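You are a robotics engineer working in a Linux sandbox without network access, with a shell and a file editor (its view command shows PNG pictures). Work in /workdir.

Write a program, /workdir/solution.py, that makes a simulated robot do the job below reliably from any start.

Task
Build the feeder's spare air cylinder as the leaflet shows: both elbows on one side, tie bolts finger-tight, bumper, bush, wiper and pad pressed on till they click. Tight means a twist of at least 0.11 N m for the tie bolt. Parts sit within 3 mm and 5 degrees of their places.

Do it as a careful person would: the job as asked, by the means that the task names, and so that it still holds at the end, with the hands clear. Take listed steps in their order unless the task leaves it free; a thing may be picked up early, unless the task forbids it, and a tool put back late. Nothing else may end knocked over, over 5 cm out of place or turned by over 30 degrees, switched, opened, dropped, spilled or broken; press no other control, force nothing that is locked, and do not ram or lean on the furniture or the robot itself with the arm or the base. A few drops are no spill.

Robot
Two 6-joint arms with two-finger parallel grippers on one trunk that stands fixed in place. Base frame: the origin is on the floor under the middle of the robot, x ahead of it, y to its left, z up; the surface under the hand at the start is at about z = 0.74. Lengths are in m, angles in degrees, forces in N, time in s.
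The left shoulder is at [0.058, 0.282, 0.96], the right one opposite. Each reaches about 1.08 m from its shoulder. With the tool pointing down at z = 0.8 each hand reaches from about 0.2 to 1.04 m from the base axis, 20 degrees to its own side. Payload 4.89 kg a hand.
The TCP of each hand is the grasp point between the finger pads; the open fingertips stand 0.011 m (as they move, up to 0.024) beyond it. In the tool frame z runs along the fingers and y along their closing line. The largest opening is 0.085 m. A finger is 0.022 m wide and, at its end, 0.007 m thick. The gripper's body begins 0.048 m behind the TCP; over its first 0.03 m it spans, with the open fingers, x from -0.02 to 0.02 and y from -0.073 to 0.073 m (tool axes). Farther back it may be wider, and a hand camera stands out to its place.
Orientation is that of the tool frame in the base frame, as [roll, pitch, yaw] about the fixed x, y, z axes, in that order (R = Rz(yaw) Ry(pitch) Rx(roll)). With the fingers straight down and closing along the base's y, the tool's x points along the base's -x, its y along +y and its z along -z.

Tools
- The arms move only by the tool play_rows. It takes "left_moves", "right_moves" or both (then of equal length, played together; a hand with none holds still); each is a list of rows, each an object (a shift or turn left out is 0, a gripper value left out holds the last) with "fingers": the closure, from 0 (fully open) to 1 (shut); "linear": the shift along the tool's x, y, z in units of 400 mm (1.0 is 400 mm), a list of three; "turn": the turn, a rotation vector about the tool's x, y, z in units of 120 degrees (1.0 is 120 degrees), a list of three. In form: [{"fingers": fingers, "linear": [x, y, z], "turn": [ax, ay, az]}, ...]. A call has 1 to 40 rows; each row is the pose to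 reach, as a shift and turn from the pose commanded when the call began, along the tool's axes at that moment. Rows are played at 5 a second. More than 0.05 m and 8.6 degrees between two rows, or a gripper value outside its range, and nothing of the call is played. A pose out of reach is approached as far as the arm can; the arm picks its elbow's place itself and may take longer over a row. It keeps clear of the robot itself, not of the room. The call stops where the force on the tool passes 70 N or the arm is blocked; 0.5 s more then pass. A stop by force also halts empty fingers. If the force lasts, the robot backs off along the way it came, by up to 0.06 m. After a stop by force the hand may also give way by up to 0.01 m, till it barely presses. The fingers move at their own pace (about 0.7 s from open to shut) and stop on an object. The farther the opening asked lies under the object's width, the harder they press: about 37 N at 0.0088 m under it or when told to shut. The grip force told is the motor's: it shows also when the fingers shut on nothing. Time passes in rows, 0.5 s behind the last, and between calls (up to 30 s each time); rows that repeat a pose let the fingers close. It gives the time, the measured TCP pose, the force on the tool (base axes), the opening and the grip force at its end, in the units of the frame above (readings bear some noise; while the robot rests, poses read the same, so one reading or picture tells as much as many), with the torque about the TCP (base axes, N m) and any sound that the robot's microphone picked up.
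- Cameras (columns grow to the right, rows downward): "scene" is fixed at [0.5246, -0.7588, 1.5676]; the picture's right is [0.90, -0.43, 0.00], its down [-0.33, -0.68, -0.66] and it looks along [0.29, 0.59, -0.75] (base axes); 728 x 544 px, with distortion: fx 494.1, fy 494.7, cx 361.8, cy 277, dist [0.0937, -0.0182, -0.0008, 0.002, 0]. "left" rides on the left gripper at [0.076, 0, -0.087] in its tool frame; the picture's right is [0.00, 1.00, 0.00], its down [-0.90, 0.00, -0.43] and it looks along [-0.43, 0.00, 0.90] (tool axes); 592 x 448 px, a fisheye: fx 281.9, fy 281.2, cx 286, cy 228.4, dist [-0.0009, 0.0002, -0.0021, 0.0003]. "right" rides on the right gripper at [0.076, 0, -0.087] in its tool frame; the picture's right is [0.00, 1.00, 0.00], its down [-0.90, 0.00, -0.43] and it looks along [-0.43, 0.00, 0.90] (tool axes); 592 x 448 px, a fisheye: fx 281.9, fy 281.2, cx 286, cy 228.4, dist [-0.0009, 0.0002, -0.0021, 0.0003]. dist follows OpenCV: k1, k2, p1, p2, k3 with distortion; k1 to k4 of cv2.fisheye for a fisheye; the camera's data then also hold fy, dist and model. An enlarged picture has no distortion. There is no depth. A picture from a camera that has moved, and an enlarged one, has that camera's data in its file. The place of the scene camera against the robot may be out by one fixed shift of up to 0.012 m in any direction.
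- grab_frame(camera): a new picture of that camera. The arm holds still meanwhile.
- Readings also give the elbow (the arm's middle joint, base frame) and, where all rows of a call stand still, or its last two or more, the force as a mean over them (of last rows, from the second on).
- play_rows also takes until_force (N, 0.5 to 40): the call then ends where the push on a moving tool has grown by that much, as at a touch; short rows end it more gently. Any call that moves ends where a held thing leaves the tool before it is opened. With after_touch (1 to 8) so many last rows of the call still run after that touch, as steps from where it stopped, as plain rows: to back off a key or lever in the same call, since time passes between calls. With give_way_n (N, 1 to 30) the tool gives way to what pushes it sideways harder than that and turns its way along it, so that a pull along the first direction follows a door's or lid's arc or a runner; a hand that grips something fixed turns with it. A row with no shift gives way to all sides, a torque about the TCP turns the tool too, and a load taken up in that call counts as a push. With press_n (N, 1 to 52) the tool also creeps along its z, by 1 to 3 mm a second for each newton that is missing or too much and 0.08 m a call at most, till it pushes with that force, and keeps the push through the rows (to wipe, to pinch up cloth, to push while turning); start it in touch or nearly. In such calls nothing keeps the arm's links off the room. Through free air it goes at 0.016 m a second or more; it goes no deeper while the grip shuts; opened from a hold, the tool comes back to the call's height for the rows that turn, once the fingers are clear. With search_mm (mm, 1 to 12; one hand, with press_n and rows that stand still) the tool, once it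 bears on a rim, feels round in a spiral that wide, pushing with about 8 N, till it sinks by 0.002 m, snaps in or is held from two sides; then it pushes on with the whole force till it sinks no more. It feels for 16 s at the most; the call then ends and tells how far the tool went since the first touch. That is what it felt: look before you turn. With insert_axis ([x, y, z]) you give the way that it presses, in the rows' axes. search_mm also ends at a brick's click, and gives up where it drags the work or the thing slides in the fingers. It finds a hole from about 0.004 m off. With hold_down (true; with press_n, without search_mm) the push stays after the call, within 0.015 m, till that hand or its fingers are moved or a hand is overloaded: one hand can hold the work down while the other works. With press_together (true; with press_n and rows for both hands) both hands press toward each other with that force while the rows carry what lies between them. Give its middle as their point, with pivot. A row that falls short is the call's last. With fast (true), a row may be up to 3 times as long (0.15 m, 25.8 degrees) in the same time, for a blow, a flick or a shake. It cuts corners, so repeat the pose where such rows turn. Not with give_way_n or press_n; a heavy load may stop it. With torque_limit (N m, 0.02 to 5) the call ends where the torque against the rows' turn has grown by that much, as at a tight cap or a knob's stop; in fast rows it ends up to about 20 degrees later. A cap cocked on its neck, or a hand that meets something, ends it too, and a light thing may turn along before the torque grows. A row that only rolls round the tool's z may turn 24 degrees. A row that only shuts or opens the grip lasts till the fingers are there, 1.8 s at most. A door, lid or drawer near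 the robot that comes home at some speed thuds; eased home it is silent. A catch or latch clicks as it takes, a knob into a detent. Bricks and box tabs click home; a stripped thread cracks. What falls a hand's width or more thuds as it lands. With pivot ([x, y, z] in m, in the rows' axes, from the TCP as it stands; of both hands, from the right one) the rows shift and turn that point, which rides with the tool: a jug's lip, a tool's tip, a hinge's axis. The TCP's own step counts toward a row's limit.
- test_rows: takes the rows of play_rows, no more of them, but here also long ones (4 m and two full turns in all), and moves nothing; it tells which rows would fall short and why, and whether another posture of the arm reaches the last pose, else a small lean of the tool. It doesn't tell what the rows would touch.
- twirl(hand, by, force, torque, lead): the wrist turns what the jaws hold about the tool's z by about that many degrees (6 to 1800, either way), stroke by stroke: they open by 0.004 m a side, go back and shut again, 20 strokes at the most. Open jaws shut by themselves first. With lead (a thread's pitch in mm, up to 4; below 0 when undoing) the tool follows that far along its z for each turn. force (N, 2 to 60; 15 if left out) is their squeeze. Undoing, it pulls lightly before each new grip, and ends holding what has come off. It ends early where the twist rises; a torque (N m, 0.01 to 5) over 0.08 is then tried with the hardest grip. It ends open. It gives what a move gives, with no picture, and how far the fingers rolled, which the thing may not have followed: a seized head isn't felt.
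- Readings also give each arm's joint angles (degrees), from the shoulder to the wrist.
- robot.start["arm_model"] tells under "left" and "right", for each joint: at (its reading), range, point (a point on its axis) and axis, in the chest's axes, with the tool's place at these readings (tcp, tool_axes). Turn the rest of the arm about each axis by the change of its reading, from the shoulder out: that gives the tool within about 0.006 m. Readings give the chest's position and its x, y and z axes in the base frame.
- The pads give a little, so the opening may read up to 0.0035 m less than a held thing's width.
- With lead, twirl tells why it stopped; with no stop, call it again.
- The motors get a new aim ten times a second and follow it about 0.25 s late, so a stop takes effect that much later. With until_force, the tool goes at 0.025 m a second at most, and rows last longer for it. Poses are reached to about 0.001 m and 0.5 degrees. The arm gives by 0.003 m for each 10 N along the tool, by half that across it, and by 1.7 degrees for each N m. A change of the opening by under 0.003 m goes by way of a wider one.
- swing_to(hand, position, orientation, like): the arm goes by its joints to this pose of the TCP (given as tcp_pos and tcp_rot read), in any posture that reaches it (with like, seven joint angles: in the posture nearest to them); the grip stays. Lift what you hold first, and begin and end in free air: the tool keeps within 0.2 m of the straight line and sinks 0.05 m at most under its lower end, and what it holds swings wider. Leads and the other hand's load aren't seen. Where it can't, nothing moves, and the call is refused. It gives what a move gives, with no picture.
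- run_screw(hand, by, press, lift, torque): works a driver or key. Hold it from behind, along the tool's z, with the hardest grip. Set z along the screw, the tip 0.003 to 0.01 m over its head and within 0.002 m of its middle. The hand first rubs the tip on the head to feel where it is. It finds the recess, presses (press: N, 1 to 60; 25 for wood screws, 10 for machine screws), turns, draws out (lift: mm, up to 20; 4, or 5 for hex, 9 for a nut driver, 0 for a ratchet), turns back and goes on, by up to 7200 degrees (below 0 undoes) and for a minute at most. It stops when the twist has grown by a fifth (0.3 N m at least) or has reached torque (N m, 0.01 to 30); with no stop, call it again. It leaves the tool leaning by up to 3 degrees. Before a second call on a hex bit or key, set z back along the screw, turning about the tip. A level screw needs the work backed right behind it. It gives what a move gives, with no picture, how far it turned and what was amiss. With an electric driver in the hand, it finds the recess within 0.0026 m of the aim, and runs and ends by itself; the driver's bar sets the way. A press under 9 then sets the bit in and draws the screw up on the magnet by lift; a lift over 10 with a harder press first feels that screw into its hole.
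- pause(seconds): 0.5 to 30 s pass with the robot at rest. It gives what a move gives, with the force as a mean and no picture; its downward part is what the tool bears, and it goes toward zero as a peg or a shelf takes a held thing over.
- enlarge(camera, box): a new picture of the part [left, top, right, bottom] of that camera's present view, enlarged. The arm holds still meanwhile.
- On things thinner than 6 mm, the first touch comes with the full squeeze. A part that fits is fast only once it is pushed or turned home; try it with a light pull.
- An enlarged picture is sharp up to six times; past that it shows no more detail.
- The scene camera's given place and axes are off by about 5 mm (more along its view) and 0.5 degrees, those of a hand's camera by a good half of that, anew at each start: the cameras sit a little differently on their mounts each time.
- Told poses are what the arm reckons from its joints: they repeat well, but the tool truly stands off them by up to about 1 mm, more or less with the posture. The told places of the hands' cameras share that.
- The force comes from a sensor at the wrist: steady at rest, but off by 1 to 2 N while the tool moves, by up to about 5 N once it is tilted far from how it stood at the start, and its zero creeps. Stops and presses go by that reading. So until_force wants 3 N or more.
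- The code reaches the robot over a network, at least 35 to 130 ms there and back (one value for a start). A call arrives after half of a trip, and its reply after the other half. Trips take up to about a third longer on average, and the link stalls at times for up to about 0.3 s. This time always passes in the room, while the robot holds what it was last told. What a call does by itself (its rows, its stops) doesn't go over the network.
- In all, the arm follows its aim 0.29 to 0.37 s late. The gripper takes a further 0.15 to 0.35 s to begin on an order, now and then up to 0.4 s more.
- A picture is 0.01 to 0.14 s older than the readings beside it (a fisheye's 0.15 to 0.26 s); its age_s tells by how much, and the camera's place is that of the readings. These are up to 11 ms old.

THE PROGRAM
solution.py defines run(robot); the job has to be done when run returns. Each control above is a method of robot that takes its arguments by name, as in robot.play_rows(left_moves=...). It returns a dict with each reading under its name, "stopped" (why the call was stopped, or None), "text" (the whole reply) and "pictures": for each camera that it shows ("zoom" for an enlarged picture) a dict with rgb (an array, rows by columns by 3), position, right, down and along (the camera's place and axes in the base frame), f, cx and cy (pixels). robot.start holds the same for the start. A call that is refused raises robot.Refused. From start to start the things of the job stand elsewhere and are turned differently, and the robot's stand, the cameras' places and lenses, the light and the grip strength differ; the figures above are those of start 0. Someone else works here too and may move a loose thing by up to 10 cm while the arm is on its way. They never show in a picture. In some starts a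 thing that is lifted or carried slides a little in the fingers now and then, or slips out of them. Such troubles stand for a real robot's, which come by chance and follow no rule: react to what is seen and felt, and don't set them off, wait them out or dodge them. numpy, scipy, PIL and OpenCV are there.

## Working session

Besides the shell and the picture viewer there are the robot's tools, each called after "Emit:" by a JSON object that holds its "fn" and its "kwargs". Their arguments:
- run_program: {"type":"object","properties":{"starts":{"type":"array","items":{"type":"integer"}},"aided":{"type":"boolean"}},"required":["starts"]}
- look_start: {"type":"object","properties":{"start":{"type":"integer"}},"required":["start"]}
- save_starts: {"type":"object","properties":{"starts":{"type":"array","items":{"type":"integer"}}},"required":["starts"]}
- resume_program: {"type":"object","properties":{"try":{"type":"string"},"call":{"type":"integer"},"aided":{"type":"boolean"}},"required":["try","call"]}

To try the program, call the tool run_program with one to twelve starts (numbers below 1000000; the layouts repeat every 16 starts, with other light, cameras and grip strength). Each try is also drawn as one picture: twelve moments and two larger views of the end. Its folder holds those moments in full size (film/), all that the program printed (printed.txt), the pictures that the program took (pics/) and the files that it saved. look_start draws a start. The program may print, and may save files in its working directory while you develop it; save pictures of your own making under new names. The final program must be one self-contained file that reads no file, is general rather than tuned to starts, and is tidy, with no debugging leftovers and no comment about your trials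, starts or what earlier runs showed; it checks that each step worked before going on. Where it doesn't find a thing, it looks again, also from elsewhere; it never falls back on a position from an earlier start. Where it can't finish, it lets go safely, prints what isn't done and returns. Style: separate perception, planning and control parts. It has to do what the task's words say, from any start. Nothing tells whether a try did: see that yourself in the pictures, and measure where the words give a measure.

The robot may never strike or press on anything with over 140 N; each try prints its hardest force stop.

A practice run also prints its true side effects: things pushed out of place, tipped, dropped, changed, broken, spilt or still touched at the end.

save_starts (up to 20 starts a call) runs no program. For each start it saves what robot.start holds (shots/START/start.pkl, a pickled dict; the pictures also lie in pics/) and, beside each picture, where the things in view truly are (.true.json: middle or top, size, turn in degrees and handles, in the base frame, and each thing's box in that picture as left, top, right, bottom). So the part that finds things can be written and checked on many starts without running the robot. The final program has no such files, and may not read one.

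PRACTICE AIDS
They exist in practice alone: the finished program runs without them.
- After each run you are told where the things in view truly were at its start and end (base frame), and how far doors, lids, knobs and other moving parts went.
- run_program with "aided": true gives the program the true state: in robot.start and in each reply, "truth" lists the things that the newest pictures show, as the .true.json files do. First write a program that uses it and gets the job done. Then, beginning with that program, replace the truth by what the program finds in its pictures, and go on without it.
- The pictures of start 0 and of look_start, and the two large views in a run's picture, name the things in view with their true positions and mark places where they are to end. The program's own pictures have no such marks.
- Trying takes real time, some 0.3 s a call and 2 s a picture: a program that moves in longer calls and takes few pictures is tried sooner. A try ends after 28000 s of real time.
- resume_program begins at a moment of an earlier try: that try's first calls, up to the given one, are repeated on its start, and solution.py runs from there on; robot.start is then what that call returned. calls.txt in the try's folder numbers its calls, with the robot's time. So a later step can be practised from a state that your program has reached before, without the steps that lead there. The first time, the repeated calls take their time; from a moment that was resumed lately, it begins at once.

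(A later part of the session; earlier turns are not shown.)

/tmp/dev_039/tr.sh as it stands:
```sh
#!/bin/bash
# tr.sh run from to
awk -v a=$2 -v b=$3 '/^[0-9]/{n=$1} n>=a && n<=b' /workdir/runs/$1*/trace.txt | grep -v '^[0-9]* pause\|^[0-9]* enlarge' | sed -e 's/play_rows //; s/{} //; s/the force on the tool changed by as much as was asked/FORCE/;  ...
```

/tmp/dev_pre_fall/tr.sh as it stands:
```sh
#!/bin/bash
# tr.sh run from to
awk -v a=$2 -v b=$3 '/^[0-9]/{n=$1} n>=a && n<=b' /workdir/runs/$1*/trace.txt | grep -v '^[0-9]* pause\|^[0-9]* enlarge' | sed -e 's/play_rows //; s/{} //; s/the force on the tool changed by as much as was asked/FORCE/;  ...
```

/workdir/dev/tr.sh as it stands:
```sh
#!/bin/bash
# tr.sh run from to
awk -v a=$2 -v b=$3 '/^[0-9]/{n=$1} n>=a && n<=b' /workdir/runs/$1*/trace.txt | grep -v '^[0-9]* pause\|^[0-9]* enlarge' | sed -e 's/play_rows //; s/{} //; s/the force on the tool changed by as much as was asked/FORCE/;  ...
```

Emit:
{"fn": "run_program", "kwargs": {"starts": [16,17,18,19,20,21,22,23,24,25,26,27], "aided": true}}

```text
start 16: the program ran to its end; ended at 1759 s after 794 calls; force stops 0; side effects: none; picture: runs/041_start16/film.png
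truly, at the start (base frame, m): green seal middle [0.752, 0.35, 0.76], turned -84.0 degrees; black cushion middle [0.728, -0.164, 0.746], turned -51.0 degrees; piston rod middle [0.866, 0.105, 0.833], turned -145.0 degrees; brown sensing ring middle [0.76, 0.27, 0.762], turned -84.0 degrees; white stop tube middle [0.706, 0.064, 0.751], turned -139.0 degrees; barrel middle [0.92, -0.18, 0.795], turned 167.0 degrees; front cap middle [0.76, -0.509, 0.761], turned 7.0 degrees; orange bumper middle [0.767, 0.201, 0.762], turned -84.0 degrees; flanged bush middle [0.953, -0.372, 0.754], turned -175.0 degrees; blue wiper middle [0.773, 0.141, 0.762], turned -84.0 degrees; red pusher pad middle [0.573, -0.178, 0.751], turned -144.0 degrees; tie bolt middle [0.797, -0.264, 0.831], turned -109.0 degrees; tie bolt middle [0.782, -0.306, 0.831], turned -109.0 degrees; tie bolt middle [0.767, -0.349, 0.831], turned -109.0 degrees; tie bolt middle [0.753, -0.391, 0.831], turned -109.0 degrees; bolt holder middle [0.774, -0.325, 0.765], turned -109.0 degrees
truly, at the end (base frame, m): green seal middle [0.775, -0.04, 0.782], turned -71.0 degrees; black cushion middle [0.824, -0.23, 0.746], turned -51.0 degrees; piston rod middle [0.776, -0.04, 0.881], turned -161.0 degrees; barrel middle [0.776, -0.04, 0.84], turned -164.0 degrees; front cap middle [0.76, -0.04, 0.91], turned -90.0 degrees; flanged bush middle [0.775, -0.04, 0.926], turned 0.0 degrees; blue wiper middle [0.775, -0.04, 0.944], turned -69.0 degrees; red pusher pad middle [0.775, -0.04, 0.975], turned -144.0 degrees; tie bolt middle [0.799, -0.016, 0.864], turned -34.0 degrees; tie bolt middle [0.751, -0.064, 0.864], turned -96.0 degrees; tie bolt middle [0.751, -0.016, 0.864], turned 103.0 degrees; tie bolt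 middle [0.799, -0.064, 0.864], turned 11.0 degrees
[143] Trying again: the black cushion was dropped by the harness.
[152] Trying again: the fingers did not get the black cushion.
[152] Trying again: there is no room to take the black cushion.
[152] Trying again: there is no room to take the black cushion.
[152] Trying again: there is no room to take the black cushion.
[152] GAVE UP the black cushion could not be fitted
[187] Trying again: the brown sensing ring left the fingers.
[393] Trying again: the tie bolt 3 was dropped by the harness.
[537] Trying again: the tie bolt 4 left the fingers.
[632] Trying again: the flanged bush was dropped by the harness.
[786] press_again the fingers did not get the flanged bush
[786] pressed again flanged bush 0 0
[792] press_again the fingers did not get the blue wiper
[792] pressed again blue wiper 0 0
[793] Not done: the black cushion is not fitted.
[794] calls 794 real 2178 cpu 415

start 17: the program ran to its end; ended at 1270 s after 607 calls; force stops 0; side effects: none; picture: runs/041_start17/film.png
truly, at the start (base frame, m): green seal middle [0.695, 0.458, 0.76], turned -80.0 degrees; black cushion middle [0.892, 0.488, 0.746], turned -174.0 degrees; piston rod middle [0.653, 0.151, 0.833], turned 67.0 degrees; brown sensing ring middle [0.709, 0.379, 0.762], turned -80.0 degrees; white stop tube middle [0.958, 0.118, 0.751], turned -98.0 degrees; barrel middle [0.693, -0.223, 0.795], turned -179.0 degrees; front cap middle [0.588, -0.187, 0.761], turned 56.0 degrees; orange bumper middle [0.721, 0.31, 0.762], turned -80.0 degrees; flanged bush middle [0.752, -0.408, 0.754], turned 45.0 degrees; blue wiper middle [0.731, 0.251, 0.762], turned -80.0 degrees; red pusher pad middle [0.957, -0.294,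 0.751], turned 166.0 degrees; tie bolt middle [0.79, -0.109, 0.831], turned -68.0 degrees; tie bolt middle [0.806, -0.151, 0.831], turned -68.0 degrees; tie bolt middle [0.823, -0.193, 0.831], turned -68.0 degrees; tie bolt middle [0.839, -0.234, 0.831], turned -68.0 degrees; peg board middle [0.712, 0.36, 0.751], turned -80.0 degrees
truly, at the end (base frame, m): green seal middle [0.775, 0.06, 0.782], turned -166.0 degrees; piston rod middle [0.775, 0.059, 0.883], turned 63.0 degrees; barrel middle [0.775, 0.06, 0.84], turned -164.0 degrees; front cap middle [0.761, 0.06, 0.91], turned -89.0 degrees; flanged bush middle [0.775, 0.06, 0.926], turned 89.0 degrees; blue wiper middle [0.775, 0.06, 0.944], turned -80.0 degrees; red pusher pad middle [0.775, 0.059, 0.978], turned -104.0 degrees; tie bolt middle [0.799, 0.084, 0.864], turned -143.0 degrees; tie bolt middle [0.751, 0.036, 0.864], turned -23.0 degrees; tie bolt middle [0.799, 0.036, 0.864], turned 22.0 degrees; tie bolt middle [0.751, 0.084, 0.864], turned -84.0 degrees
[124] Trying again: the piston rod was dropped by the harness.
[405] Trying again: the flanged bush was dropped by the harness.
[446] Trying again: there is no room to take the flanged bush.
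[599] press_again the fingers did not get the flanged bush
[599] pressed again flanged bush 0 0
[605] press_again the fingers did not get the blue wiper
[605] pressed again blue wiper 0 0
[606] The cylinder is built.
[607] calls 607 real 1777 cpu 256

start 18: the program ran to its end; ended at 1579 s after 764 calls; force stops 0; side effects: none; picture: runs/041_start18/film.png
truly, at the start (base frame, m): green seal middle [0.665, 0.404, 0.76], turned -89.0 degrees; black cushion middle [0.86, 0.206, 0.746], turned -37.0 degrees; piston rod middle [0.76, 0.196, 0.833], turned 129.0 degrees; brown sensing ring middle [0.666, 0.324, 0.762], turned -89.0 degrees; white stop tube middle [0.578, 0.252, 0.751], turned -138.0 degrees; barrel middle [0.838, 0.094, 0.795], turned -168.0 degrees; front cap middle [0.581, -0.133, 0.761], turned -80.0 degrees; orange bumper middle [0.667, 0.254, 0.762], turned -89.0 degrees; flanged bush middle [0.656, -0.321, 0.754], turned -159.0 degrees; blue wiper middle [0.668, 0.194, 0.762], turned -89.0 degrees; red pusher pad middle [0.53, -0.01, 0.751], turned 37.0 degrees; tie bolt middle [0.794, -0.094, 0.831], turned -70.0 degrees; tie bolt middle [0.809, -0.137, 0.831], turned -70.0 degrees; tie bolt middle [0.825, -0.179, 0.831], turned -70.0 degrees; tie bolt middle [0.841, -0.221, 0.831], turned -70.0 degrees; peg board middle [0.666, 0.304, 0.751], turned -89.0 degrees
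truly, at the end (base frame, m): green seal middle [0.675, 0.061, 0.782], turned 11.0 degrees; piston rod middle [0.675, 0.06, 0.883], turned 115.0 degrees; barrel middle [0.675, 0.06, 0.84], turned -153.0 degrees; front cap middle [0.66, 0.06, 0.91], turned -90.0 degrees; flanged bush middle [0.675, 0.06, 0.926], turned -159.0 degrees; blue wiper middle [0.675, 0.06, 0.944], turned -75.0 degrees; red pusher pad middle [0.675, 0.06, 0.978], turned 7.0 degrees; tie bolt middle [0.651, 0.084, 0.864], turned -79.0 degrees; tie bolt middle [0.699, 0.084, 0.864], turned -36.0 degrees; tie bolt middle [0.651, 0.036, 0.864], turned 6.0 degrees; tie bolt middle [0.699, 0.036, 0.864], turned -116.0 degrees
[190] Trying again: the white stop tube was dropped by the harness.
[359] Trying again: the tie bolt 1 was dropped by the harness.
[489] Trying again: there is no room to take the tie bolt 4.
[492] Trying again: there is no room to take the tie bolt 4.
[495] Trying again: there is no room to take the tie bolt 4.
[642] Trying again: the red pusher pad was dropped by the harness.
[756] press_again the fingers did not get the flanged bush
[756] pressed again flanged bush 0 0
[762] press_again the fingers did not get the blue wiper
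[762] pressed again blue wiper 0 0
[763] The cylinder is built.
[764] calls 764 real 2036 cpu 316

start 19: the program ran to its end; ended at 1191 s after 588 calls; force stops 0; side effects: none; picture: runs/041_start19/film.png
truly, at the start (base frame, m): green seal middle [0.717, 0.354, 0.76], turned -90.0 degrees; black cushion middle [0.716, 0.08, 0.746], turned -79.0 degrees; piston rod middle [0.866, -0.033, 0.833], turned -67.0 degrees; brown sensing ring middle [0.716, 0.274, 0.762], turned -90.0 degrees; white stop tube middle [0.921, 0.081, 0.751], turned -46.0 degrees; barrel middle [0.595, -0.003, 0.795], turned -41.0 degrees; front cap middle [0.584, -0.223, 0.761], turned 145.0 degrees; orange bumper middle [0.716, 0.204, 0.762], turned -90.0 degrees; flanged bush middle [0.62, -0.121, 0.754], turned -98.0 degrees; blue wiper middle [0.715, 0.144, 0.762], turned -90.0 degrees; red pusher pad middle [0.635, -0.414, 0.751], turned 110.0 degrees; tie bolt middle [0.866, -0.168, 0.831], turned -75.0 degrees; tie bolt middle [0.878, -0.211, 0.831], turned -75.0 degrees; tie bolt middle [0.889, -0.255, 0.831], turned -75.0 degrees; tie bolt middle [0.901, -0.298, 0.831], turned -75.0 degrees; peg board middle [0.716, 0.254, 0.751], turned -90.0 degrees
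truly, at the end (base frame, m): green seal middle [0.725, -0.04, 0.782], turned -76.0 degrees; piston rod middle [0.725, -0.041, 0.883], turned -67.0 degrees; barrel middle [0.725, -0.041, 0.84], turned -128.0 degrees; front cap middle [0.71, -0.04, 0.91], turned -90.0 degrees; flanged bush middle [0.725, -0.04, 0.926], turned -163.0 degrees; blue wiper middle [0.725, -0.04, 0.944], turned -75.0 degrees; red pusher pad middle [0.725, -0.04, 0.978], turned 139.0 degrees; tie bolt middle [0.749, -0.016, 0.864], turned -45.0 degrees; tie bolt middle [0.701, -0.064, 0.864], turned -30.0 degrees; tie bolt middle [0.749, -0.064, 0.864], turned -120.0 degrees; tie bolt middle [0.701, -0.016, 0.864], turned -120.0 degrees
[215] Trying again: the barrel was dropped by the harness.
[425] Trying again: the flanged bush was dropped by the harness.
[580] press_again the fingers did not get the flanged bush
[580] pressed again flanged bush 0 0
[586] press_again the fingers did not get the blue wiper
[586] pressed again blue wiper 0 0
[587] The cylinder is built.
[588] calls 588 real 1617 cpu 221

start 20: the program ran to its end; ended at 1527 s after 746 calls; force stops 0; side effects: none; picture: runs/041_start20/film.png
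truly, at the start (base frame, m): green seal middle [0.737, 0.332, 0.76], turned -100.0 degrees; black cushion middle [0.77, -0.151, 0.746], turned -62.0 degrees; piston rod middle [0.98, 0.271, 0.833], turned -13.0 degrees; brown sensing ring middle [0.722, 0.253, 0.762], turned -100.0 degrees; white stop tube middle [0.831, 0.381, 0.751], turned 145.0 degrees; barrel middle [0.866, 0.078, 0.795], turned 29.0 degrees; front cap middle [0.784, -0.528, 0.761], turned -105.0 degrees; orange bumper middle [0.71, 0.184, 0.762], turned -100.0 degrees; flanged bush middle [0.743, -0.216, 0.754], turned 159.0 degrees; blue wiper middle [0.699, 0.125, 0.762], turned -100.0 degrees; red pusher pad middle [0.766, -0.289, 0.751], turned -35.0 degrees; tie bolt middle [0.894, -0.119, 0.831], turned -64.0 degrees; tie bolt middle [0.914, -0.159, 0.831], turned -64.0 degrees; tie bolt middle [0.933, -0.2, 0.831], turned -64.0 degrees; tie bolt middle [0.953, -0.24, 0.831], turned -64.0 degrees; peg board middle [0.719, 0.233, 0.751], turned -100.0 degrees
truly, at the end (base frame, m): green seal middle [0.775, -0.04, 0.782], turned -169.0 degrees; piston rod middle [0.775, -0.04, 0.883], turned -43.0 degrees; barrel middle [0.776, -0.04, 0.84], turned 29.0 degrees; front cap middle [0.761, -0.04, 0.91], turned -90.0 degrees; flanged bush middle [0.775, -0.04, 0.926], turned 158.0 degrees; blue wiper middle [0.775, -0.04, 0.944], turned -150.0 degrees; red pusher pad middle [0.775, -0.04, 0.978], turned -20.0 degrees; tie bolt middle [0.799, -0.016, 0.864], turned -167.0 degrees; tie bolt middle [0.751, -0.064, 0.864], turned -19.0 degrees; tie bolt middle [0.799, -0.064, 0.864], turned 40.0 degrees; tie bolt middle [0.751, -0.016, 0.864], turned -124.0 degrees
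[100] Trying again: the black cushion left the fingers.
[218] Trying again: the orange bumper left the fingers.
[336] Trying again: the front cap was dropped by the harness.
[578] Trying again: the blue wiper was dropped by the harness.
[645] Trying again: the blue wiper has not clicked.
[668] Trying again: the blue wiper has not clicked.
[690] Trying again: the blue wiper has not clicked.
[712] Trying again: the blue wiper has not clicked.
[712] GAVE UP the blue wiper could not be fitted
[738] press_again the fingers did not get the flanged bush
[738] pressed again flanged bush 0 0
[744] press_again the fingers did not get the blue wiper
[744] pressed again blue wiper 0 0
[745] Not done: the blue wiper is not fitted.
[746] calls 746 real 2031 cpu 292

start 21: the program ran to its end; ended at 1575 s after 723 calls; force stops 0; side effects: none; picture: runs/041_start21/film.png
truly, at the start (base frame, m): green seal middle [0.63, 0.415, 0.76], turned -85.0 degrees; black cushion middle [0.839, -0.037, 0.746], turned 171.0 degrees; piston rod middle [0.493, 0.094, 0.833], turned 82.0 degrees; brown sensing ring middle [0.637, 0.335, 0.762], turned -85.0 degrees; white stop tube middle [0.746, 0.403, 0.751], turned 120.0 degrees; barrel middle [0.541, -0.016, 0.795], turned -130.0 degrees; front cap middle [0.427, -0.135, 0.761], turned -50.0 degrees; orange bumper middle [0.643, 0.265, 0.762], turned -85.0 degrees; flanged bush middle [0.73, -0.265, 0.754], turned -34.0 degrees; blue wiper middle [0.648, 0.206, 0.762], turned -85.0 degrees; red pusher pad middle [0.873, -0.19, 0.751], turned 8.0 degrees; tie bolt middle [0.769, -0.023, 0.831], turned -105.0 degrees; tie bolt middle [0.757, -0.066, 0.831], turned -105.0 degrees; tie bolt middle [0.746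, -0.11, 0.831], turned -105.0 degrees; tie bolt middle [0.735, -0.153, 0.831], turned -105.0 degrees; peg board middle [0.639, 0.315, 0.751], turned -85.0 degrees
truly, at the end (base frame, m): green seal middle [0.595, 0.123, 0.749], turned 123.0 degrees; piston rod middle [0.675, 0.059, 0.883], turned 96.0 degrees; barrel middle [0.675, 0.06, 0.835], turned -144.0 degrees; front cap middle [0.66, 0.06, 0.905], turned -90.0 degrees; flanged bush middle [0.674, 0.06, 0.921], turned -33.0 degrees; blue wiper middle [0.674, 0.06, 0.939], turned -70.0 degrees; red pusher pad middle [0.957, -0.2, 0.751], turned -17.0 degrees; tie bolt middle [0.699, 0.084, 0.864], turned -30.0 degrees; tie bolt middle [0.651, 0.036, 0.864], turned -105.0 degrees; tie bolt middle [0.699, 0.036, 0.864], turned 165.0 degrees; tie bolt middle [0.885, -0.166, 0.745], turned 115.0 degrees
[83] Trying again: the green seal was dropped by the harness.
[84] Trying again: there is no room to take the green seal.
[84] Trying again: there is no room to take the green seal.
[84] Trying again: there is no room to take the green seal.
[84] Trying again: there is no room to take the green seal.
[84] GAVE UP the green seal could not be fitted
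[326] Trying again: the tie bolt 4 was dropped by the harness.
[367] Trying again: there is no room to take the tie bolt 4.
[405] Trying again: there is no room to take the tie bolt 4.
[443] Trying again: there is no room to take the tie bolt 4.
[481] Trying again: there is no room to take the tie bolt 4.
[481] GAVE UP the tie bolt 4 could not be fitted
[537] Trying again: the red pusher pad was dropped by the harness.
[584] Trying again: the fingers met something on their way down.
[631] Trying again: the fingers did not get the red pusher pad.
[676] Trying again: the fingers met something on their way down.
[721] Trying again: the fingers met something on their way down.
[721] GAVE UP the red pusher pad could not be fitted
[722] Not done: the green seal is not fitted; the tie bolt 4 is not fitted; the red pusher pad is not fitted.
[723] calls 723 real 1990 cpu 362

start 22: the program ran to its end; ended at 2515 s after 1082 calls; force stops 0; side effects: none; picture: runs/041_start22/film.png
truly, at the start (base frame, m): green seal middle [0.559, 0.214, 0.76], turned -113.0 degrees; black cushion middle [0.756, -0.041, 0.746], turned -68.0 degrees; piston rod middle [0.887, 0.29, 0.833], turned 62.0 degrees; brown sensing ring middle [0.528, 0.141, 0.762], turned -113.0 degrees; white stop tube middle [0.804, 0.387, 0.751], turned -26.0 degrees; barrel middle [0.79, 0.089, 0.795], turned -12.0 degrees; front cap middle [0.595, -0.221, 0.761], turned -117.0 degrees; orange bumper middle [0.5, 0.076, 0.762], turned -113.0 degrees; flanged bush middle [0.674, -0.476, 0.754], turned 62.0 degrees; blue wiper middle [0.476, 0.021, 0.762], turned -113.0 degrees; red pusher pad middle [0.628, -0.387, 0.751], turned 101.0 degrees; tie bolt middle [0.839, -0.061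, 0.831], turned -87.0 degrees; tie bolt middle [0.841, -0.106, 0.831], turned -87.0 degrees; tie bolt middle [0.844, -0.151, 0.831], turned -87.0 degrees; tie bolt middle [0.846, -0.196, 0.831], turned -87.0 degrees; piston stand middle [0.775, 0.21, 0.748], turned -90.0 degrees
truly, at the end (base frame, m): green seal middle [0.675, -0.04, 0.782], turned 19.0 degrees; piston rod middle [0.675, -0.041, 0.883], turned 33.0 degrees; barrel middle [0.676, -0.04, 0.84], turned -12.0 degrees; front cap middle [0.66, -0.041, 0.91], turned -90.0 degrees; flanged bush middle [0.675, -0.041, 0.926], turned 77.0 degrees; blue wiper middle [0.675, -0.041, 0.944], turned -84.0 degrees; red pusher pad middle [0.675, -0.041, 0.978], turned 132.0 degrees; tie bolt middle [0.699, -0.016, 0.864], turned -102.0 degrees; tie bolt middle [0.896, -0.131, 0.746], turned -10.0 degrees; tie bolt middle [0.651, -0.064, 0.864], turned -57.0 degrees; tie bolt middle [0.699, -0.064, 0.864], turned -132.0 degrees; peg board middle [0.52, 0.121, 0.751], turned -114.0 degrees
[148] Trying again: the brown sensing ring was dropped by the harness.
[330] Trying again: the tie bolt 2 was dropped by the harness.
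[519] Trying again: the tie bolt 4 was not found.
[603] Trying again: the tie bolt 4 was not found.
[704] Trying again: the tie bolt 4 was not found.
[822] Trying again: the tie bolt 4 was not found.
[940] Trying again: the tie bolt 4 was not found.
[940] GAVE UP the tie bolt 4 could not be fitted
[954] Trying again: the flanged bush was dropped by the harness.
[1074] press_again the fingers did not get the flanged bush
[1074] pressed again flanged bush 0 0
[1080] press_again the fingers did not get the blue wiper
[1080] pressed again blue wiper 0 0
[1081] Not done: the tie bolt 4 is not fitted.
[1082] calls 1082 real 2765 cpu 618

start 23: the program ran to its end; ended at 1260 s after 593 calls; force stops 0; side effects: none; picture: runs/041_start23/film.png
truly, at the start (base frame, m): green seal middle [0.723, 0.275, 0.76], turned -94.0 degrees; black cushion middle [0.708, -0.131, 0.746], turned -85.0 degrees; piston rod middle [0.997, -0.078, 0.833], turned -32.0 degrees; brown sensing ring middle [0.718, 0.195, 0.762], turned -94.0 degrees; white stop tube middle [0.954, 0.09, 0.751], turned -104.0 degrees; barrel middle [0.859, -0.446, 0.795], turned 176.0 degrees; front cap middle [0.813, -0.325, 0.761], turned -103.0 degrees; orange bumper middle [0.713, 0.126, 0.762], turned -94.0 degrees; flanged bush middle [0.996, -0.201, 0.754], turned -95.0 degrees; blue wiper middle [0.709, 0.066, 0.762], turned -94.0 degrees; red pusher pad middle [0.751, -0.227, 0.751], turned -62.0 degrees; tie bolt middle [0.936, -0.179, 0.831], turned -96.0 degrees; tie bolt middle [0.931, -0.224, 0.831], turned -96.0 degrees; tie bolt middle [0.927, -0.269, 0.831], turned -96.0 degrees; tie bolt middle [0.922, -0.314, 0.831], turned -96.0 degrees; peg board middle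 [0.717, 0.175, 0.751], turned -94.0 degrees
truly, at the end (base frame, m): green seal middle [0.825, -0.04, 0.782], turned -178.0 degrees; piston rod middle [0.826, -0.04, 0.883], turned -32.0 degrees; barrel middle [0.825, -0.04, 0.84], turned -153.0 degrees; front cap middle [0.811, -0.04, 0.91], turned -90.0 degrees; flanged bush middle [0.825, -0.04, 0.926], turned -94.0 degrees; blue wiper middle [0.825, -0.04, 0.944], turned -79.0 degrees; red pusher pad middle [0.826, -0.04, 0.978], turned -66.0 degrees; tie bolt middle [0.849, -0.016, 0.864], turned -51.0 degrees; tie bolt middle [0.801, -0.064, 0.864], turned -36.0 degrees; tie bolt middle [0.801, -0.016, 0.864], turned -112.0 degrees; tie bolt middle [0.849, -0.064, 0.864], turned -12.0 degrees
[168] Trying again: the orange bumper was dropped by the harness.
[356] Trying again: the tie bolt 3 was dropped by the harness.
[521] Trying again: the red pusher pad was dropped by the harness.
[585] press_again the fingers did not get the flanged bush
[585] pressed again flanged bush 0 0
[591] press_again the fingers did not get the blue wiper
[591] pressed again blue wiper 0 0
[592] The cylinder is built.
[593] calls 593 real 1617 cpu 197

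start 24: the program ran to its end; ended at 2252 s after 1013 calls; force stops 0; side effects: none; picture: runs/041_start24/film.png
truly, at the start (base frame, m): green seal middle [0.66, 0.383, 0.76], turned -116.0 degrees; black cushion middle [0.778, -0.077, 0.746], turned 18.0 degrees; piston rod middle [0.79, 0.098, 0.833], turned -86.0 degrees; brown sensing ring middle [0.624, 0.312, 0.762], turned -116.0 degrees; white stop tube middle [0.862, 0.055, 0.751], turned 1.0 degrees; barrel middle [0.735, -0.412, 0.795], turned -39.0 degrees; front cap middle [0.451, -0.339, 0.761], turned 155.0 degrees; orange bumper middle [0.593, 0.249, 0.762], turned -116.0 degrees; flanged bush middle [0.631, -0.184, 0.754], turned -138.0 degrees; blue wiper middle [0.567, 0.195, 0.762], turned -116.0 degrees; red pusher pad middle [0.454, -0.12, 0.751], turned 116.0 degrees; tie bolt middle [0.827, -0.16, 0.831], turned -84.0 degrees; tie bolt middle [0.832, -0.204, 0.831], turned -84.0 degrees; tie bolt middle [0.837, -0.249, 0.831], turned -84.0 degrees; tie bolt middle [0.841, -0.294, 0.831], turned -84.0 degrees; peg board middle [0.616, 0.294, 0.751], turned -116.0 degrees
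truly, at the end (base frame, m): green seal middle [0.675, 0.01, 0.782], turned -9.0 degrees; piston rod middle [0.675, 0.01, 0.883], turned 139.0 degrees; barrel middle [0.675, 0.01, 0.84], turned -8.0 degrees; front cap middle [0.661, 0.01, 0.91], turned -90.0 degrees; flanged bush middle [0.675, 0.01, 0.926], turned -140.0 degrees; blue wiper middle [0.513, 0.635, 0.753], turned 91.0 degrees; red pusher pad middle [0.675, 0.01, 0.978], turned 131.0 degrees; tie bolt middle [0.699, 0.034, 0.864], turned -54.0 degrees; tie bolt middle [0.651, 0.034, 0.864], turned 121.0 degrees; tie bolt middle [0.651, -0.014, 0.864], turned -38.0 degrees; tie bolt middle [0.699, -0.014, 0.864], turned -120.0 degrees; peg board middle [0.616, 0.294, 0.751], turned -117.0 degrees
[127] Trying again: the piston rod was dropped by the harness.
[200] Trying again: the brown sensing ring left the fingers.
[248] Trying again: the brown sensing ring left the fingers.
[430] Trying again: the tie bolt 2 was dropped by the harness.
[485] Trying again: the tie bolt 3 left the fingers.
[511] Trying again: the tie bolt 3 is not where it was.
[675] Trying again: the tie bolt 4 was not found.
[746] Trying again: the flanged bush left the fingers.
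[817] Trying again: the blue wiper was dropped by the harness.
[822] Trying again: the blue wiper is not where it was.
[887] Trying again: the blue wiper was not found.
[933] Trying again: the blue wiper was not found.
[979] Trying again: the blue wiper was not found.
[979] GAVE UP the blue wiper could not be fitted
[1005] press_again the fingers did not get the flanged bush
[1005] pressed again flanged bush 0 0
[1011] press_again the fingers did not get the blue wiper
[1011] pressed again blue wiper 0 0
[1012] Not done: the blue wiper is not fitted.
[1013] calls 1013 real 2509 cpu 497

start 25: the program ran to its end; ended at 826 s after 357 calls; force stops 0; side effects: none; picture: runs/041_start25/film.png
truly, at the start (base frame, m): green seal middle [0.775, 0.343, 0.76], turned -90.0 degrees; black cushion middle [0.68, 0.298, 0.746], turned -22.0 degrees; piston rod middle [0.87, 0.147, 0.833], turned -161.0 degrees; brown sensing ring middle [0.774, 0.263, 0.762], turned -90.0 degrees; white stop tube middle [0.865, 0.388, 0.751], turned 165.0 degrees; barrel middle [0.805, -0.133, 0.795], turned 82.0 degrees; front cap middle [0.563, -0.242, 0.761], turned -25.0 degrees; orange bumper middle [0.774, 0.193, 0.762], turned -90.0 degrees; flanged bush middle [0.984, -0.301, 0.754], turned 120.0 degrees; blue wiper middle [0.774, 0.133, 0.762], turned -90.0 degrees; red pusher pad middle [0.929, -0.047, 0.751], turned 11.0 degrees; tie bolt middle [0.776, -0.212, 0.831], turned -70.0 degrees; tie bolt middle [0.791, -0.254, 0.831], turned -70.0 degrees; tie bolt middle [0.807, -0.296, 0.831], turned -70.0 degrees; tie bolt middle [0.822, -0.339, 0.831], turned -70.0 degrees; peg board middle [0.774, 0.243, 0.751], turned -90.0 degrees
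truly, at the end (base frame, m): green seal middle [0.775, 0.01, 0.782], turned 8.0 degrees; piston rod middle [0.776, 0.01, 0.883], turned -161.0 degrees; brown sensing ring middle [0.775, 0.01, 0.819], turned -91.0 degrees; white stop tube middle [0.775, 0.01, 0.842], turned -180.0 degrees; barrel middle [1.021, -0.279, 0.769], turned 21.0 degrees; front cap middle [0.563, -0.242, 0.761], turned -25.0 degrees; orange bumper middle [0.776, 0.01, 0.827], turned -105.0 degrees; flanged bush middle [0.979, -0.306, 0.754], turned 119.0 degrees; blue wiper middle [0.774, 0.133, 0.762], turned -91.0 degrees; red pusher pad middle [0.929, -0.047, 0.751], turned 11.0 degrees; tie bolt middle [0.776, -0.212, 0.831], turned -70.0 degrees; tie bolt middle [0.791, -0.254, 0.831], turned -70.0 degrees; tie bolt middle [0.807, -0.296, 0.831], turned -70.0 degrees; tie bolt middle [0.822, -0.339, 0.831], turned -70.0 degrees
[209] Trying again: the barrel was dropped by the harness.
[250] Trying again: there is no room to take the barrel.
[285] Trying again: there is no room to take the barrel.
[320] Trying again: there is no room to take the barrel.
[355] Trying again: there is no room to take the barrel.
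[355] GAVE UP the barrel could not be fitted
[356] Not done: the barrel is not fitted; the front cap is not fitted; the tie bolt 1 is not fitted; the tie bolt 2 is not fitted; the tie bolt 3 is not fitted; the tie bolt 4 is not fitted; the flanged bush is not fitted; the blue wiper is not fitted; the red pusher pad is not fitted.
[357] calls 357 real 1370 cpu 237

start 26: the program ran to its end; ended at 1250 s after 607 calls; force stops 0; side effects: none; picture: runs/041_start26/film.png
truly, at the start (base frame, m): green seal middle [0.587, 0.269, 0.76], turned -83.0 degrees; black cushion middle [0.62, -0.121, 0.746], turned -127.0 degrees; piston rod middle [0.672, 0.429, 0.833], turned -103.0 degrees; brown sensing ring middle [0.597, 0.189, 0.762], turned -83.0 degrees; white stop tube middle [0.854, 0.02, 0.751], turned 25.0 degrees; barrel middle [0.751, -0.274, 0.795], turned 109.0 degrees; front cap middle [0.52, -0.369, 0.761], turned -12.0 degrees; orange bumper middle [0.606, 0.12, 0.762], turned -83.0 degrees; flanged bush middle [0.987, -0.206, 0.754], turned 6.0 degrees; blue wiper middle [0.613, 0.06, 0.762], turned -83.0 degrees; red pusher pad middle [0.877, -0.302, 0.751], turned -102.0 degrees; tie bolt middle [0.842, -0.069, 0.831], turned -117.0 degrees; tie bolt middle [0.822, -0.11, 0.831], turned -117.0 degrees; tie bolt middle [0.802, -0.15, 0.831], turned -117.0 degrees; tie bolt middle [0.782, -0.19, 0.831], turned -117.0 degrees; peg board middle [0.6, 0.169, 0.751], turned -83.0 degrees
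truly, at the end (base frame, m): green seal middle [0.725, -0.04, 0.782], turned -72.0 degrees; piston rod middle [0.725, -0.041, 0.883], turned -163.0 degrees; barrel middle [0.726, -0.04, 0.84], turned 124.0 degrees; front cap middle [0.711, -0.04, 0.91], turned -90.0 degrees; flanged bush middle [0.725, -0.04, 0.926], turned -9.0 degrees; blue wiper middle [0.725, -0.04, 0.944], turned -69.0 degrees; red pusher pad middle [0.725, -0.041, 0.978], turned -29.0 degrees; tie bolt middle [0.749, -0.016, 0.864], turned -101.0 degrees; tie bolt middle [0.701, -0.064, 0.864], turned -102.0 degrees; tie bolt middle [0.749, -0.064, 0.864], turned 168.0 degrees; tie bolt middle [0.701, -0.016, 0.864], turned -162.0 degrees; peg board middle [0.601, 0.17, 0.751], turned -84.0 degrees
[192] Trying again: the white stop tube was dropped by the harness.
[232] Trying again: there is no room to take the white stop tube.
[486] Trying again: the red pusher pad was dropped by the harness.
[599] press_again the fingers did not get the flanged bush
[599] pressed again flanged bush 0 0
[605] press_again the fingers did not get the blue wiper
[605] pressed again blue wiper 0 0
[606] The cylinder is built.
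[607] calls 607 real 1660 cpu 234

start 27: the program ran to its end; ended at 908 s after 393 calls; force stops 0; side effects: none; picture: runs/041_start27/film.png
truly, at the start (base frame, m): green seal middle [0.635, 0.371, 0.76], turned -94.0 degrees; black cushion middle [0.488, -0.026, 0.746], turned -112.0 degrees; piston rod middle [0.748, -0.037, 0.833], turned -94.0 degrees; brown sensing ring middle [0.629, 0.291, 0.762], turned -94.0 degrees; white stop tube middle [0.513, 0.294, 0.751], turned -148.0 degrees; barrel middle [0.505, -0.117, 0.795], turned -73.0 degrees; front cap middle [0.689, -0.415, 0.761], turned 16.0 degrees; orange bumper middle [0.623, 0.221, 0.762], turned -94.0 degrees; flanged bush middle [0.603, -0.228, 0.754], turned 31.0 degrees; blue wiper middle [0.619, 0.162, 0.762], turned -94.0 degrees; red pusher pad middle [0.45, -0.28, 0.751], turned 6.0 degrees; tie bolt middle [0.712, -0.192, 0.831], turned -56.0 degrees; tie bolt middle [0.737, -0.23, 0.831], turned -56.0 degrees; tie bolt middle [0.762, -0.267, 0.831], turned -56.0 degrees; tie bolt middle [0.788, -0.304, 0.831], turned -56.0 degrees; peg board middle [0.627, 0.271, 0.751], turned -94.0 degrees
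truly, at the end (base frame, m): green seal middle [0.625, -0.04, 0.782], turned -165.0 degrees; piston rod middle [0.626, -0.04, 0.883], turned -79.0 degrees; white stop tube middle [0.625, -0.04, 0.842], turned -179.0 degrees; barrel middle [0.625, -0.039, 0.84], turned -73.0 degrees; front cap middle [0.645, -0.146, 0.777], turned 90.0 degrees; orange bumper middle [0.626, -0.04, 0.827], turned -109.0 degrees; flanged bush middle [0.589, -0.226, 0.754], turned 60.0 degrees; blue wiper middle [0.619, 0.162, 0.762], turned -94.0 degrees; red pusher pad middle [0.45, -0.28, 0.751], turned 6.0 degrees; tie bolt middle [0.714, -0.191, 0.831], turned -56.0 degrees; tie bolt middle [0.739, -0.228, 0.831], turned -57.0 degrees; tie bolt middle [0.763, -0.266, 0.831], turned -57.0 degrees; tie bolt middle [0.788, -0.304, 0.831], turned -57.0 degrees; peg board middle [0.627, 0.271, 0.751], turned -94.0 degrees
[236] Trying again: the front cap was dropped by the harness.
[277] Trying again: there is no room to take the front cap.
[315] Trying again: there is no room to take the front cap.
[353] Trying again: there is no room to take the front cap.
[391] Trying again: there is no room to take the front cap.
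[391] GAVE UP the front cap could not be fitted
[392] Not done: the front cap is not fitted; the tie bolt 1 is not fitted; the tie bolt 2 is not fitted; the tie bolt 3 is not fitted; the tie bolt 4 is not fitted; the flanged bush is not fitted; the blue wiper is not fitted; the red pusher pad is not fitted.
[393] calls 393 real 1658 cpu 319
```

```bash
cd /workdir; T() { dev/tr.sh "$@" | sed -e 's/ t=[0-9.]*//; s/ T\[[^]]*\]//'; }; T 041_start16 141 152 200; echo; T 041_start17 595 605 160; echo; T 041_start20 612 668 180 | grep -v 'F\[-\?[01]\.[0-9], -\?[01]\.[0-9], -\?[01]\.[0-9]\] o=0.0[0-9]* g=0.[0-9] $'
```

```text
141 r n=4 [0.7506, -0.1011, 0.8644] [-179.9, -0.1, -172.3] F[-0.5, 0.1, -0.3] o=0.0314 g=30.9 
142 {'fast': True} r n=3 [0.7742, -0.0405, 0.8347] [180.0, -17.2, -164.9] F[-0.2, 1.4, 0.7] o=0.0437 g=0.2 
143 r n=1 [0.7743, -0.0402, 0.8349] [180.0, -17.2, -164.9] F[-0.3, 1.5, 0.3] o=0.0 g=22.4 
## [143] DROP black cushion [ 0.77 -0.04  0.83]
## [143] PRINT Trying again: the black cushion was dropped by the harness.
144 r n=1 [0.7743, -0.0401, 0.8348] [180.0, -17.2, -164.9] F[-0.3, 1.8, 0.2] o=0.04 g=0.0 
145 r n=1 [0.7743, -0.0401, 0.8348] [180.0, -17.2, -164.9] F[-0.2, 1.5, 0.0] o=0.0459 g=0.0 
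146 r n=7 [0.7753, -0.0398, 0.8507] [179.9, 0.0, -165.0] F[-0.2, 0.2, 0.0] o=0.0459 g=0.1 
## [148]  seen black cushion r [15. -0.  0.] d=[-2.5  -0.75 -3.08] r=[ 0.64 -2.64  0.37] 0.63 ([0.824, -0.23, 0.746], 0.74, 180)
149 r n=2 [0.7706, -0.0407, 0.8283] [-179.9, 2.8, -165.0] F[-0.4, -0.2, 0.3] o=0.0459 g=0.1 
150 {'uf': 4.5} r n=5 [0.7718, -0.0405, 0.8121] [-179.8, 2.8, -165.0] F[-0.5, 0.0, 1.9] o=0.0459 g=0.4 
151 r n=1 [0.7715, -0.0401, 0.8114] [180.0, 2.6, -164.6] F[-0.3, -0.1, -0.8] o=0.0 g=24.0 
152 r n=1 [0.7715, -0.0404, 0.812] [-179.9, 2.8, -164.7] F[-0.5, 1.0, 1.7] o=0.0455 g=0.1 
## [152] PRINT Trying again: the fingers did not get the black cushion.
## [152] DETOUR black cushion mid=[0.772, -0.041, 0.79] lean=3 head=0 -> None
## [152] PRINT Trying again: there is no room to take the black cushion.
## [152] DETOUR black cushion mid=[0.772, -0.041, 0.79] lean=3 head=0 -> None
## [152] PRINT Trying again: there is no room to take the black cushion.
## [152] DETOUR black cushion mid=[0.772, -0.041, 0.79] lean=3 head=0 -> None
## [152] PRINT Trying again: there is no room to take the black cushion.
## [152] PRINT GAVE UP the black cushion could not be fitted

595 l n=16 [0.7753, 0.0589, 1.0399] [179.6, 0.0, 180.0] F[-0.5, 0.8, 0.9] o=0.048 g=0.0 
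596 l n=4 [0.7752, 0.0591, 0.9711] [179.6, 0.0, 180.0] F[-0.3, 0.6, 0.7] o=0.048 g=0.0 
597 {'uf': 4.5} l n=4 [0.7754, 0.0593, 0.9566] [179.6, 0.0, 180.0] F[-0.4, 1.1, 1.1] o=0.048 g=0.2 
598 l n=1 [0.7758, 0.0599, 0.9564] [179.8, 0.0, -180.0] F[-0.5, 0.8, 0.9] o=0.0381 g=33.3 
599 l n=1 [0.7758, 0.0599, 0.9564] [179.8, 0.0, -180.0] F[-0.5, 0.9, 0.8] o=0.0483 g=0.2 
## [599] PRINT press_again the fingers did not get the flanged bush
## [599] PRINT pressed again flanged bush 0 0
600 l n=1 [0.7758, 0.0599, 0.9564] [179.8, 0.0, -180.0] F[-0.5, 0.9, 0.5] o=0.0483 g=0.1 
601 l n=6 [0.7754, 0.06, 1.0207] [179.8, 0.0, -180.0] F[-0.3, 0.7, 0.6] o=0.0483 g=0.0 
602 l n=3 [0.7752, 0.0599, 0.9804] [179.8, 0.0, -180.0] F[-0.2, 0.8, 1.4] o=0.0483 g=0.1 
603 {'uf': 4.5} l n=4 [0.7753, 0.0601, 0.9654] [179.8, 0.0, -180.0] F[-0.1, 1.0, 0.8] o=0.0483 g=0.1 
604 l n=1 [0.7752, 0.0597, 0.965] [180.0, -0.2, -180.0] F[-0.7, 0.7, -0.2] o=0.0416 g=32.5 
605 l n=1 [0.7752, 0.0595, 0.9659] [180.0, -0.2, -180.0] F[0.2, 0.5, 1.0] o=0.0477 g=0.1 
## [605] PRINT press_again the fingers did not get the blue wiper
## [605] PRINT pressed again blue wiper 0 0

## [619] EXAMINE blue wiper [0.872, 0.101, 0.744] mid=[0.873, 0.102, 0.744] lean=0 head=-104 ([0.872, 0.101, 0.744], 180)
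## [623]  seen blue wiper l [-14.   0.   0.] d=[ 0.07 -0.21  0.07] r=[ 0.    0.   -0.01] 0.99 ([0.872, 0.101, 0.744], 0.74, 180)
626 l n=1 [0.8731, 0.1016, 0.7658] [179.9, 0.1, 166.4] F[-0.5, 0.8, 0.6] o=0.0281 g=32.1 
627 {'uf': 6} l n=8 [0.8728, 0.1019, 0.8004] [179.9, 0.1, 166.4] F[-0.4, 0.6, -0.4] o=0.0281 g=32.0 
628 l n=14 [0.7758, -0.0403, 1.0207] [-179.9, 0.0, 179.8] F[-0.3, -0.1, 0.3] o=0.0281 g=31.4 
## [630]  hand [-0. -0. -0.] d=[0.05 0.37 0.1 ] r=[ 1.   -0.26 -0.  ] 1.0 0.97
631 l n=1 [0.7759, -0.0401, 1.0206] [-179.9, -0.1, 179.8] F[-0.5, 0.5, 0.5] o=0.0281 g=13.4 
632 l n=1 [0.7761, -0.0402, 1.0207] [179.8, -1.0, 179.8] F[-0.5, 0.6, 0.0] o=0.0281 g=13.8 
633 {'uf': 7} l n=11 [0.7757, -0.0399, 0.9691] [179.8, -1.0, 179.8] F[-0.3, 0.4, 0.7] o=0.0281 g=13.6 
## [633]   peck [0. 0.] d=[-0.16  0.1   3.93] r=[-0.1  -0.16 -0.01] [-0.3, 0.4, 0.7] 0
634 {'uf': 11} l n=14 [0.7759, -0.0402, 0.9649] [179.9, -0.8, 179.9] F[-1.5, 1.2, 10.7] o=0.0281 g=13.8 
639 {'uf': 4.5} l n=14 [0.776, -0.0399, 0.9722] [179.9, -0.8, 179.9] F[-0.5, 0.9, 1.3] o=0.0198 g=0.0 stopped in row 11: FORCE
640 {'press_n': 12} l n=10 [0.7762, -0.0401, 0.972] [-180.0, -0.5, 179.9] F[-1.9, 1.7, 11.0] o=0.0198 g=0.4 
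641 {'press_n': 18} l n=10 [0.7762, -0.0403, 0.972] [180.0, -0.3, 179.9] F[-2.4, 2.3, 18.9] o=0.0201 g=0.7 
642 l n=4 [0.7762, -0.0402, 0.9721] [-180.0, -0.5, 179.9] F[-1.9, 1.3, 9.3] o=0.0198 g=0.0 
## [645]  placed d=[ 0.04 -0.04  0.97] r=[-0.21 -0.09  0.  ] 0.96 clicks 0 ([0.775, -0.04, 0.944], 0.94, 180)
## [645] PRINT Trying again: the blue wiper has not clicked.
## [650]  seen blue wiper r [-0. -0. -0.] d=[-0.27 -0.41  0.41] r=[-0.  0. -0.] 0.98 ([0.775, -0.04, 0.944], 0.94, 180)
653 r n=1 [0.7751, -0.0409, 0.9657] [-180.0, -0.1, 179.9] F[0.8, 0.9, 0.8] o=0.0281 g=31.3 
654 r n=1 [0.7751, -0.0409, 0.9657] [-180.0, -0.1, 179.9] F[1.1, 1.2, 0.5] o=0.0281 g=14.1 
655 r n=1 [0.7754, -0.0398, 0.9659] [-180.0, -0.1, 179.9] F[0.4, 0.3, 0.9] o=0.0281 g=13.8 
656 {'uf': 7} r n=1 [0.7753, -0.0398, 0.9688] [-180.0, -0.1, 179.9] F[0.4, 0.5, 0.9] o=0.0281 g=13.9 
## [656]   peck [0. 0.] d=[-0.07  0.22  3.51] r=[-0.  0. -0.] [0.4, 0.5, 0.9] 0
657 {'uf': 11} r n=14 [0.7753, -0.0399, 0.9653] [-180.0, -0.1, 179.9] F[0.1, -0.4, 1.7] o=0.0281 g=14.3 stopped in row 14: FORCE
662 {'uf': 4.5} r n=14 [0.7756, -0.0404, 0.9719] [-180.0, -0.1, 179.9] F[0.0, -0.1, 0.9] o=0.0198 g=0.1 stopped in row 11: FORCE
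663 {'press_n': 12} r n=10 [0.7757, -0.0404, 0.9718] [179.9, 0.1, 179.9] F[-0.8, -0.7, 12.9] o=0.0198 g=0.3 
664 {'press_n': 18} r n=10 [0.7758, -0.0403, 0.9718] [179.9, 0.2, 179.9] F[-1.4, -0.6, 17.8] o=0.0198 g=0.5 
665 r n=3 [0.7758, -0.0403, 0.9718] [180.0, 0.1, 179.9] F[-0.6, -0.3, 9.1] o=0.0198 g=0.2 
## [668]  placed d=[ 0.04 -0.07  0.8 ] r=[-0.   -0.19 -0.  ] 0.96 clicks 0 ([0.775, -0.04, 0.944], 0.94, 180)
## [668] PRINT Trying again: the blue wiper has not clicked.
```

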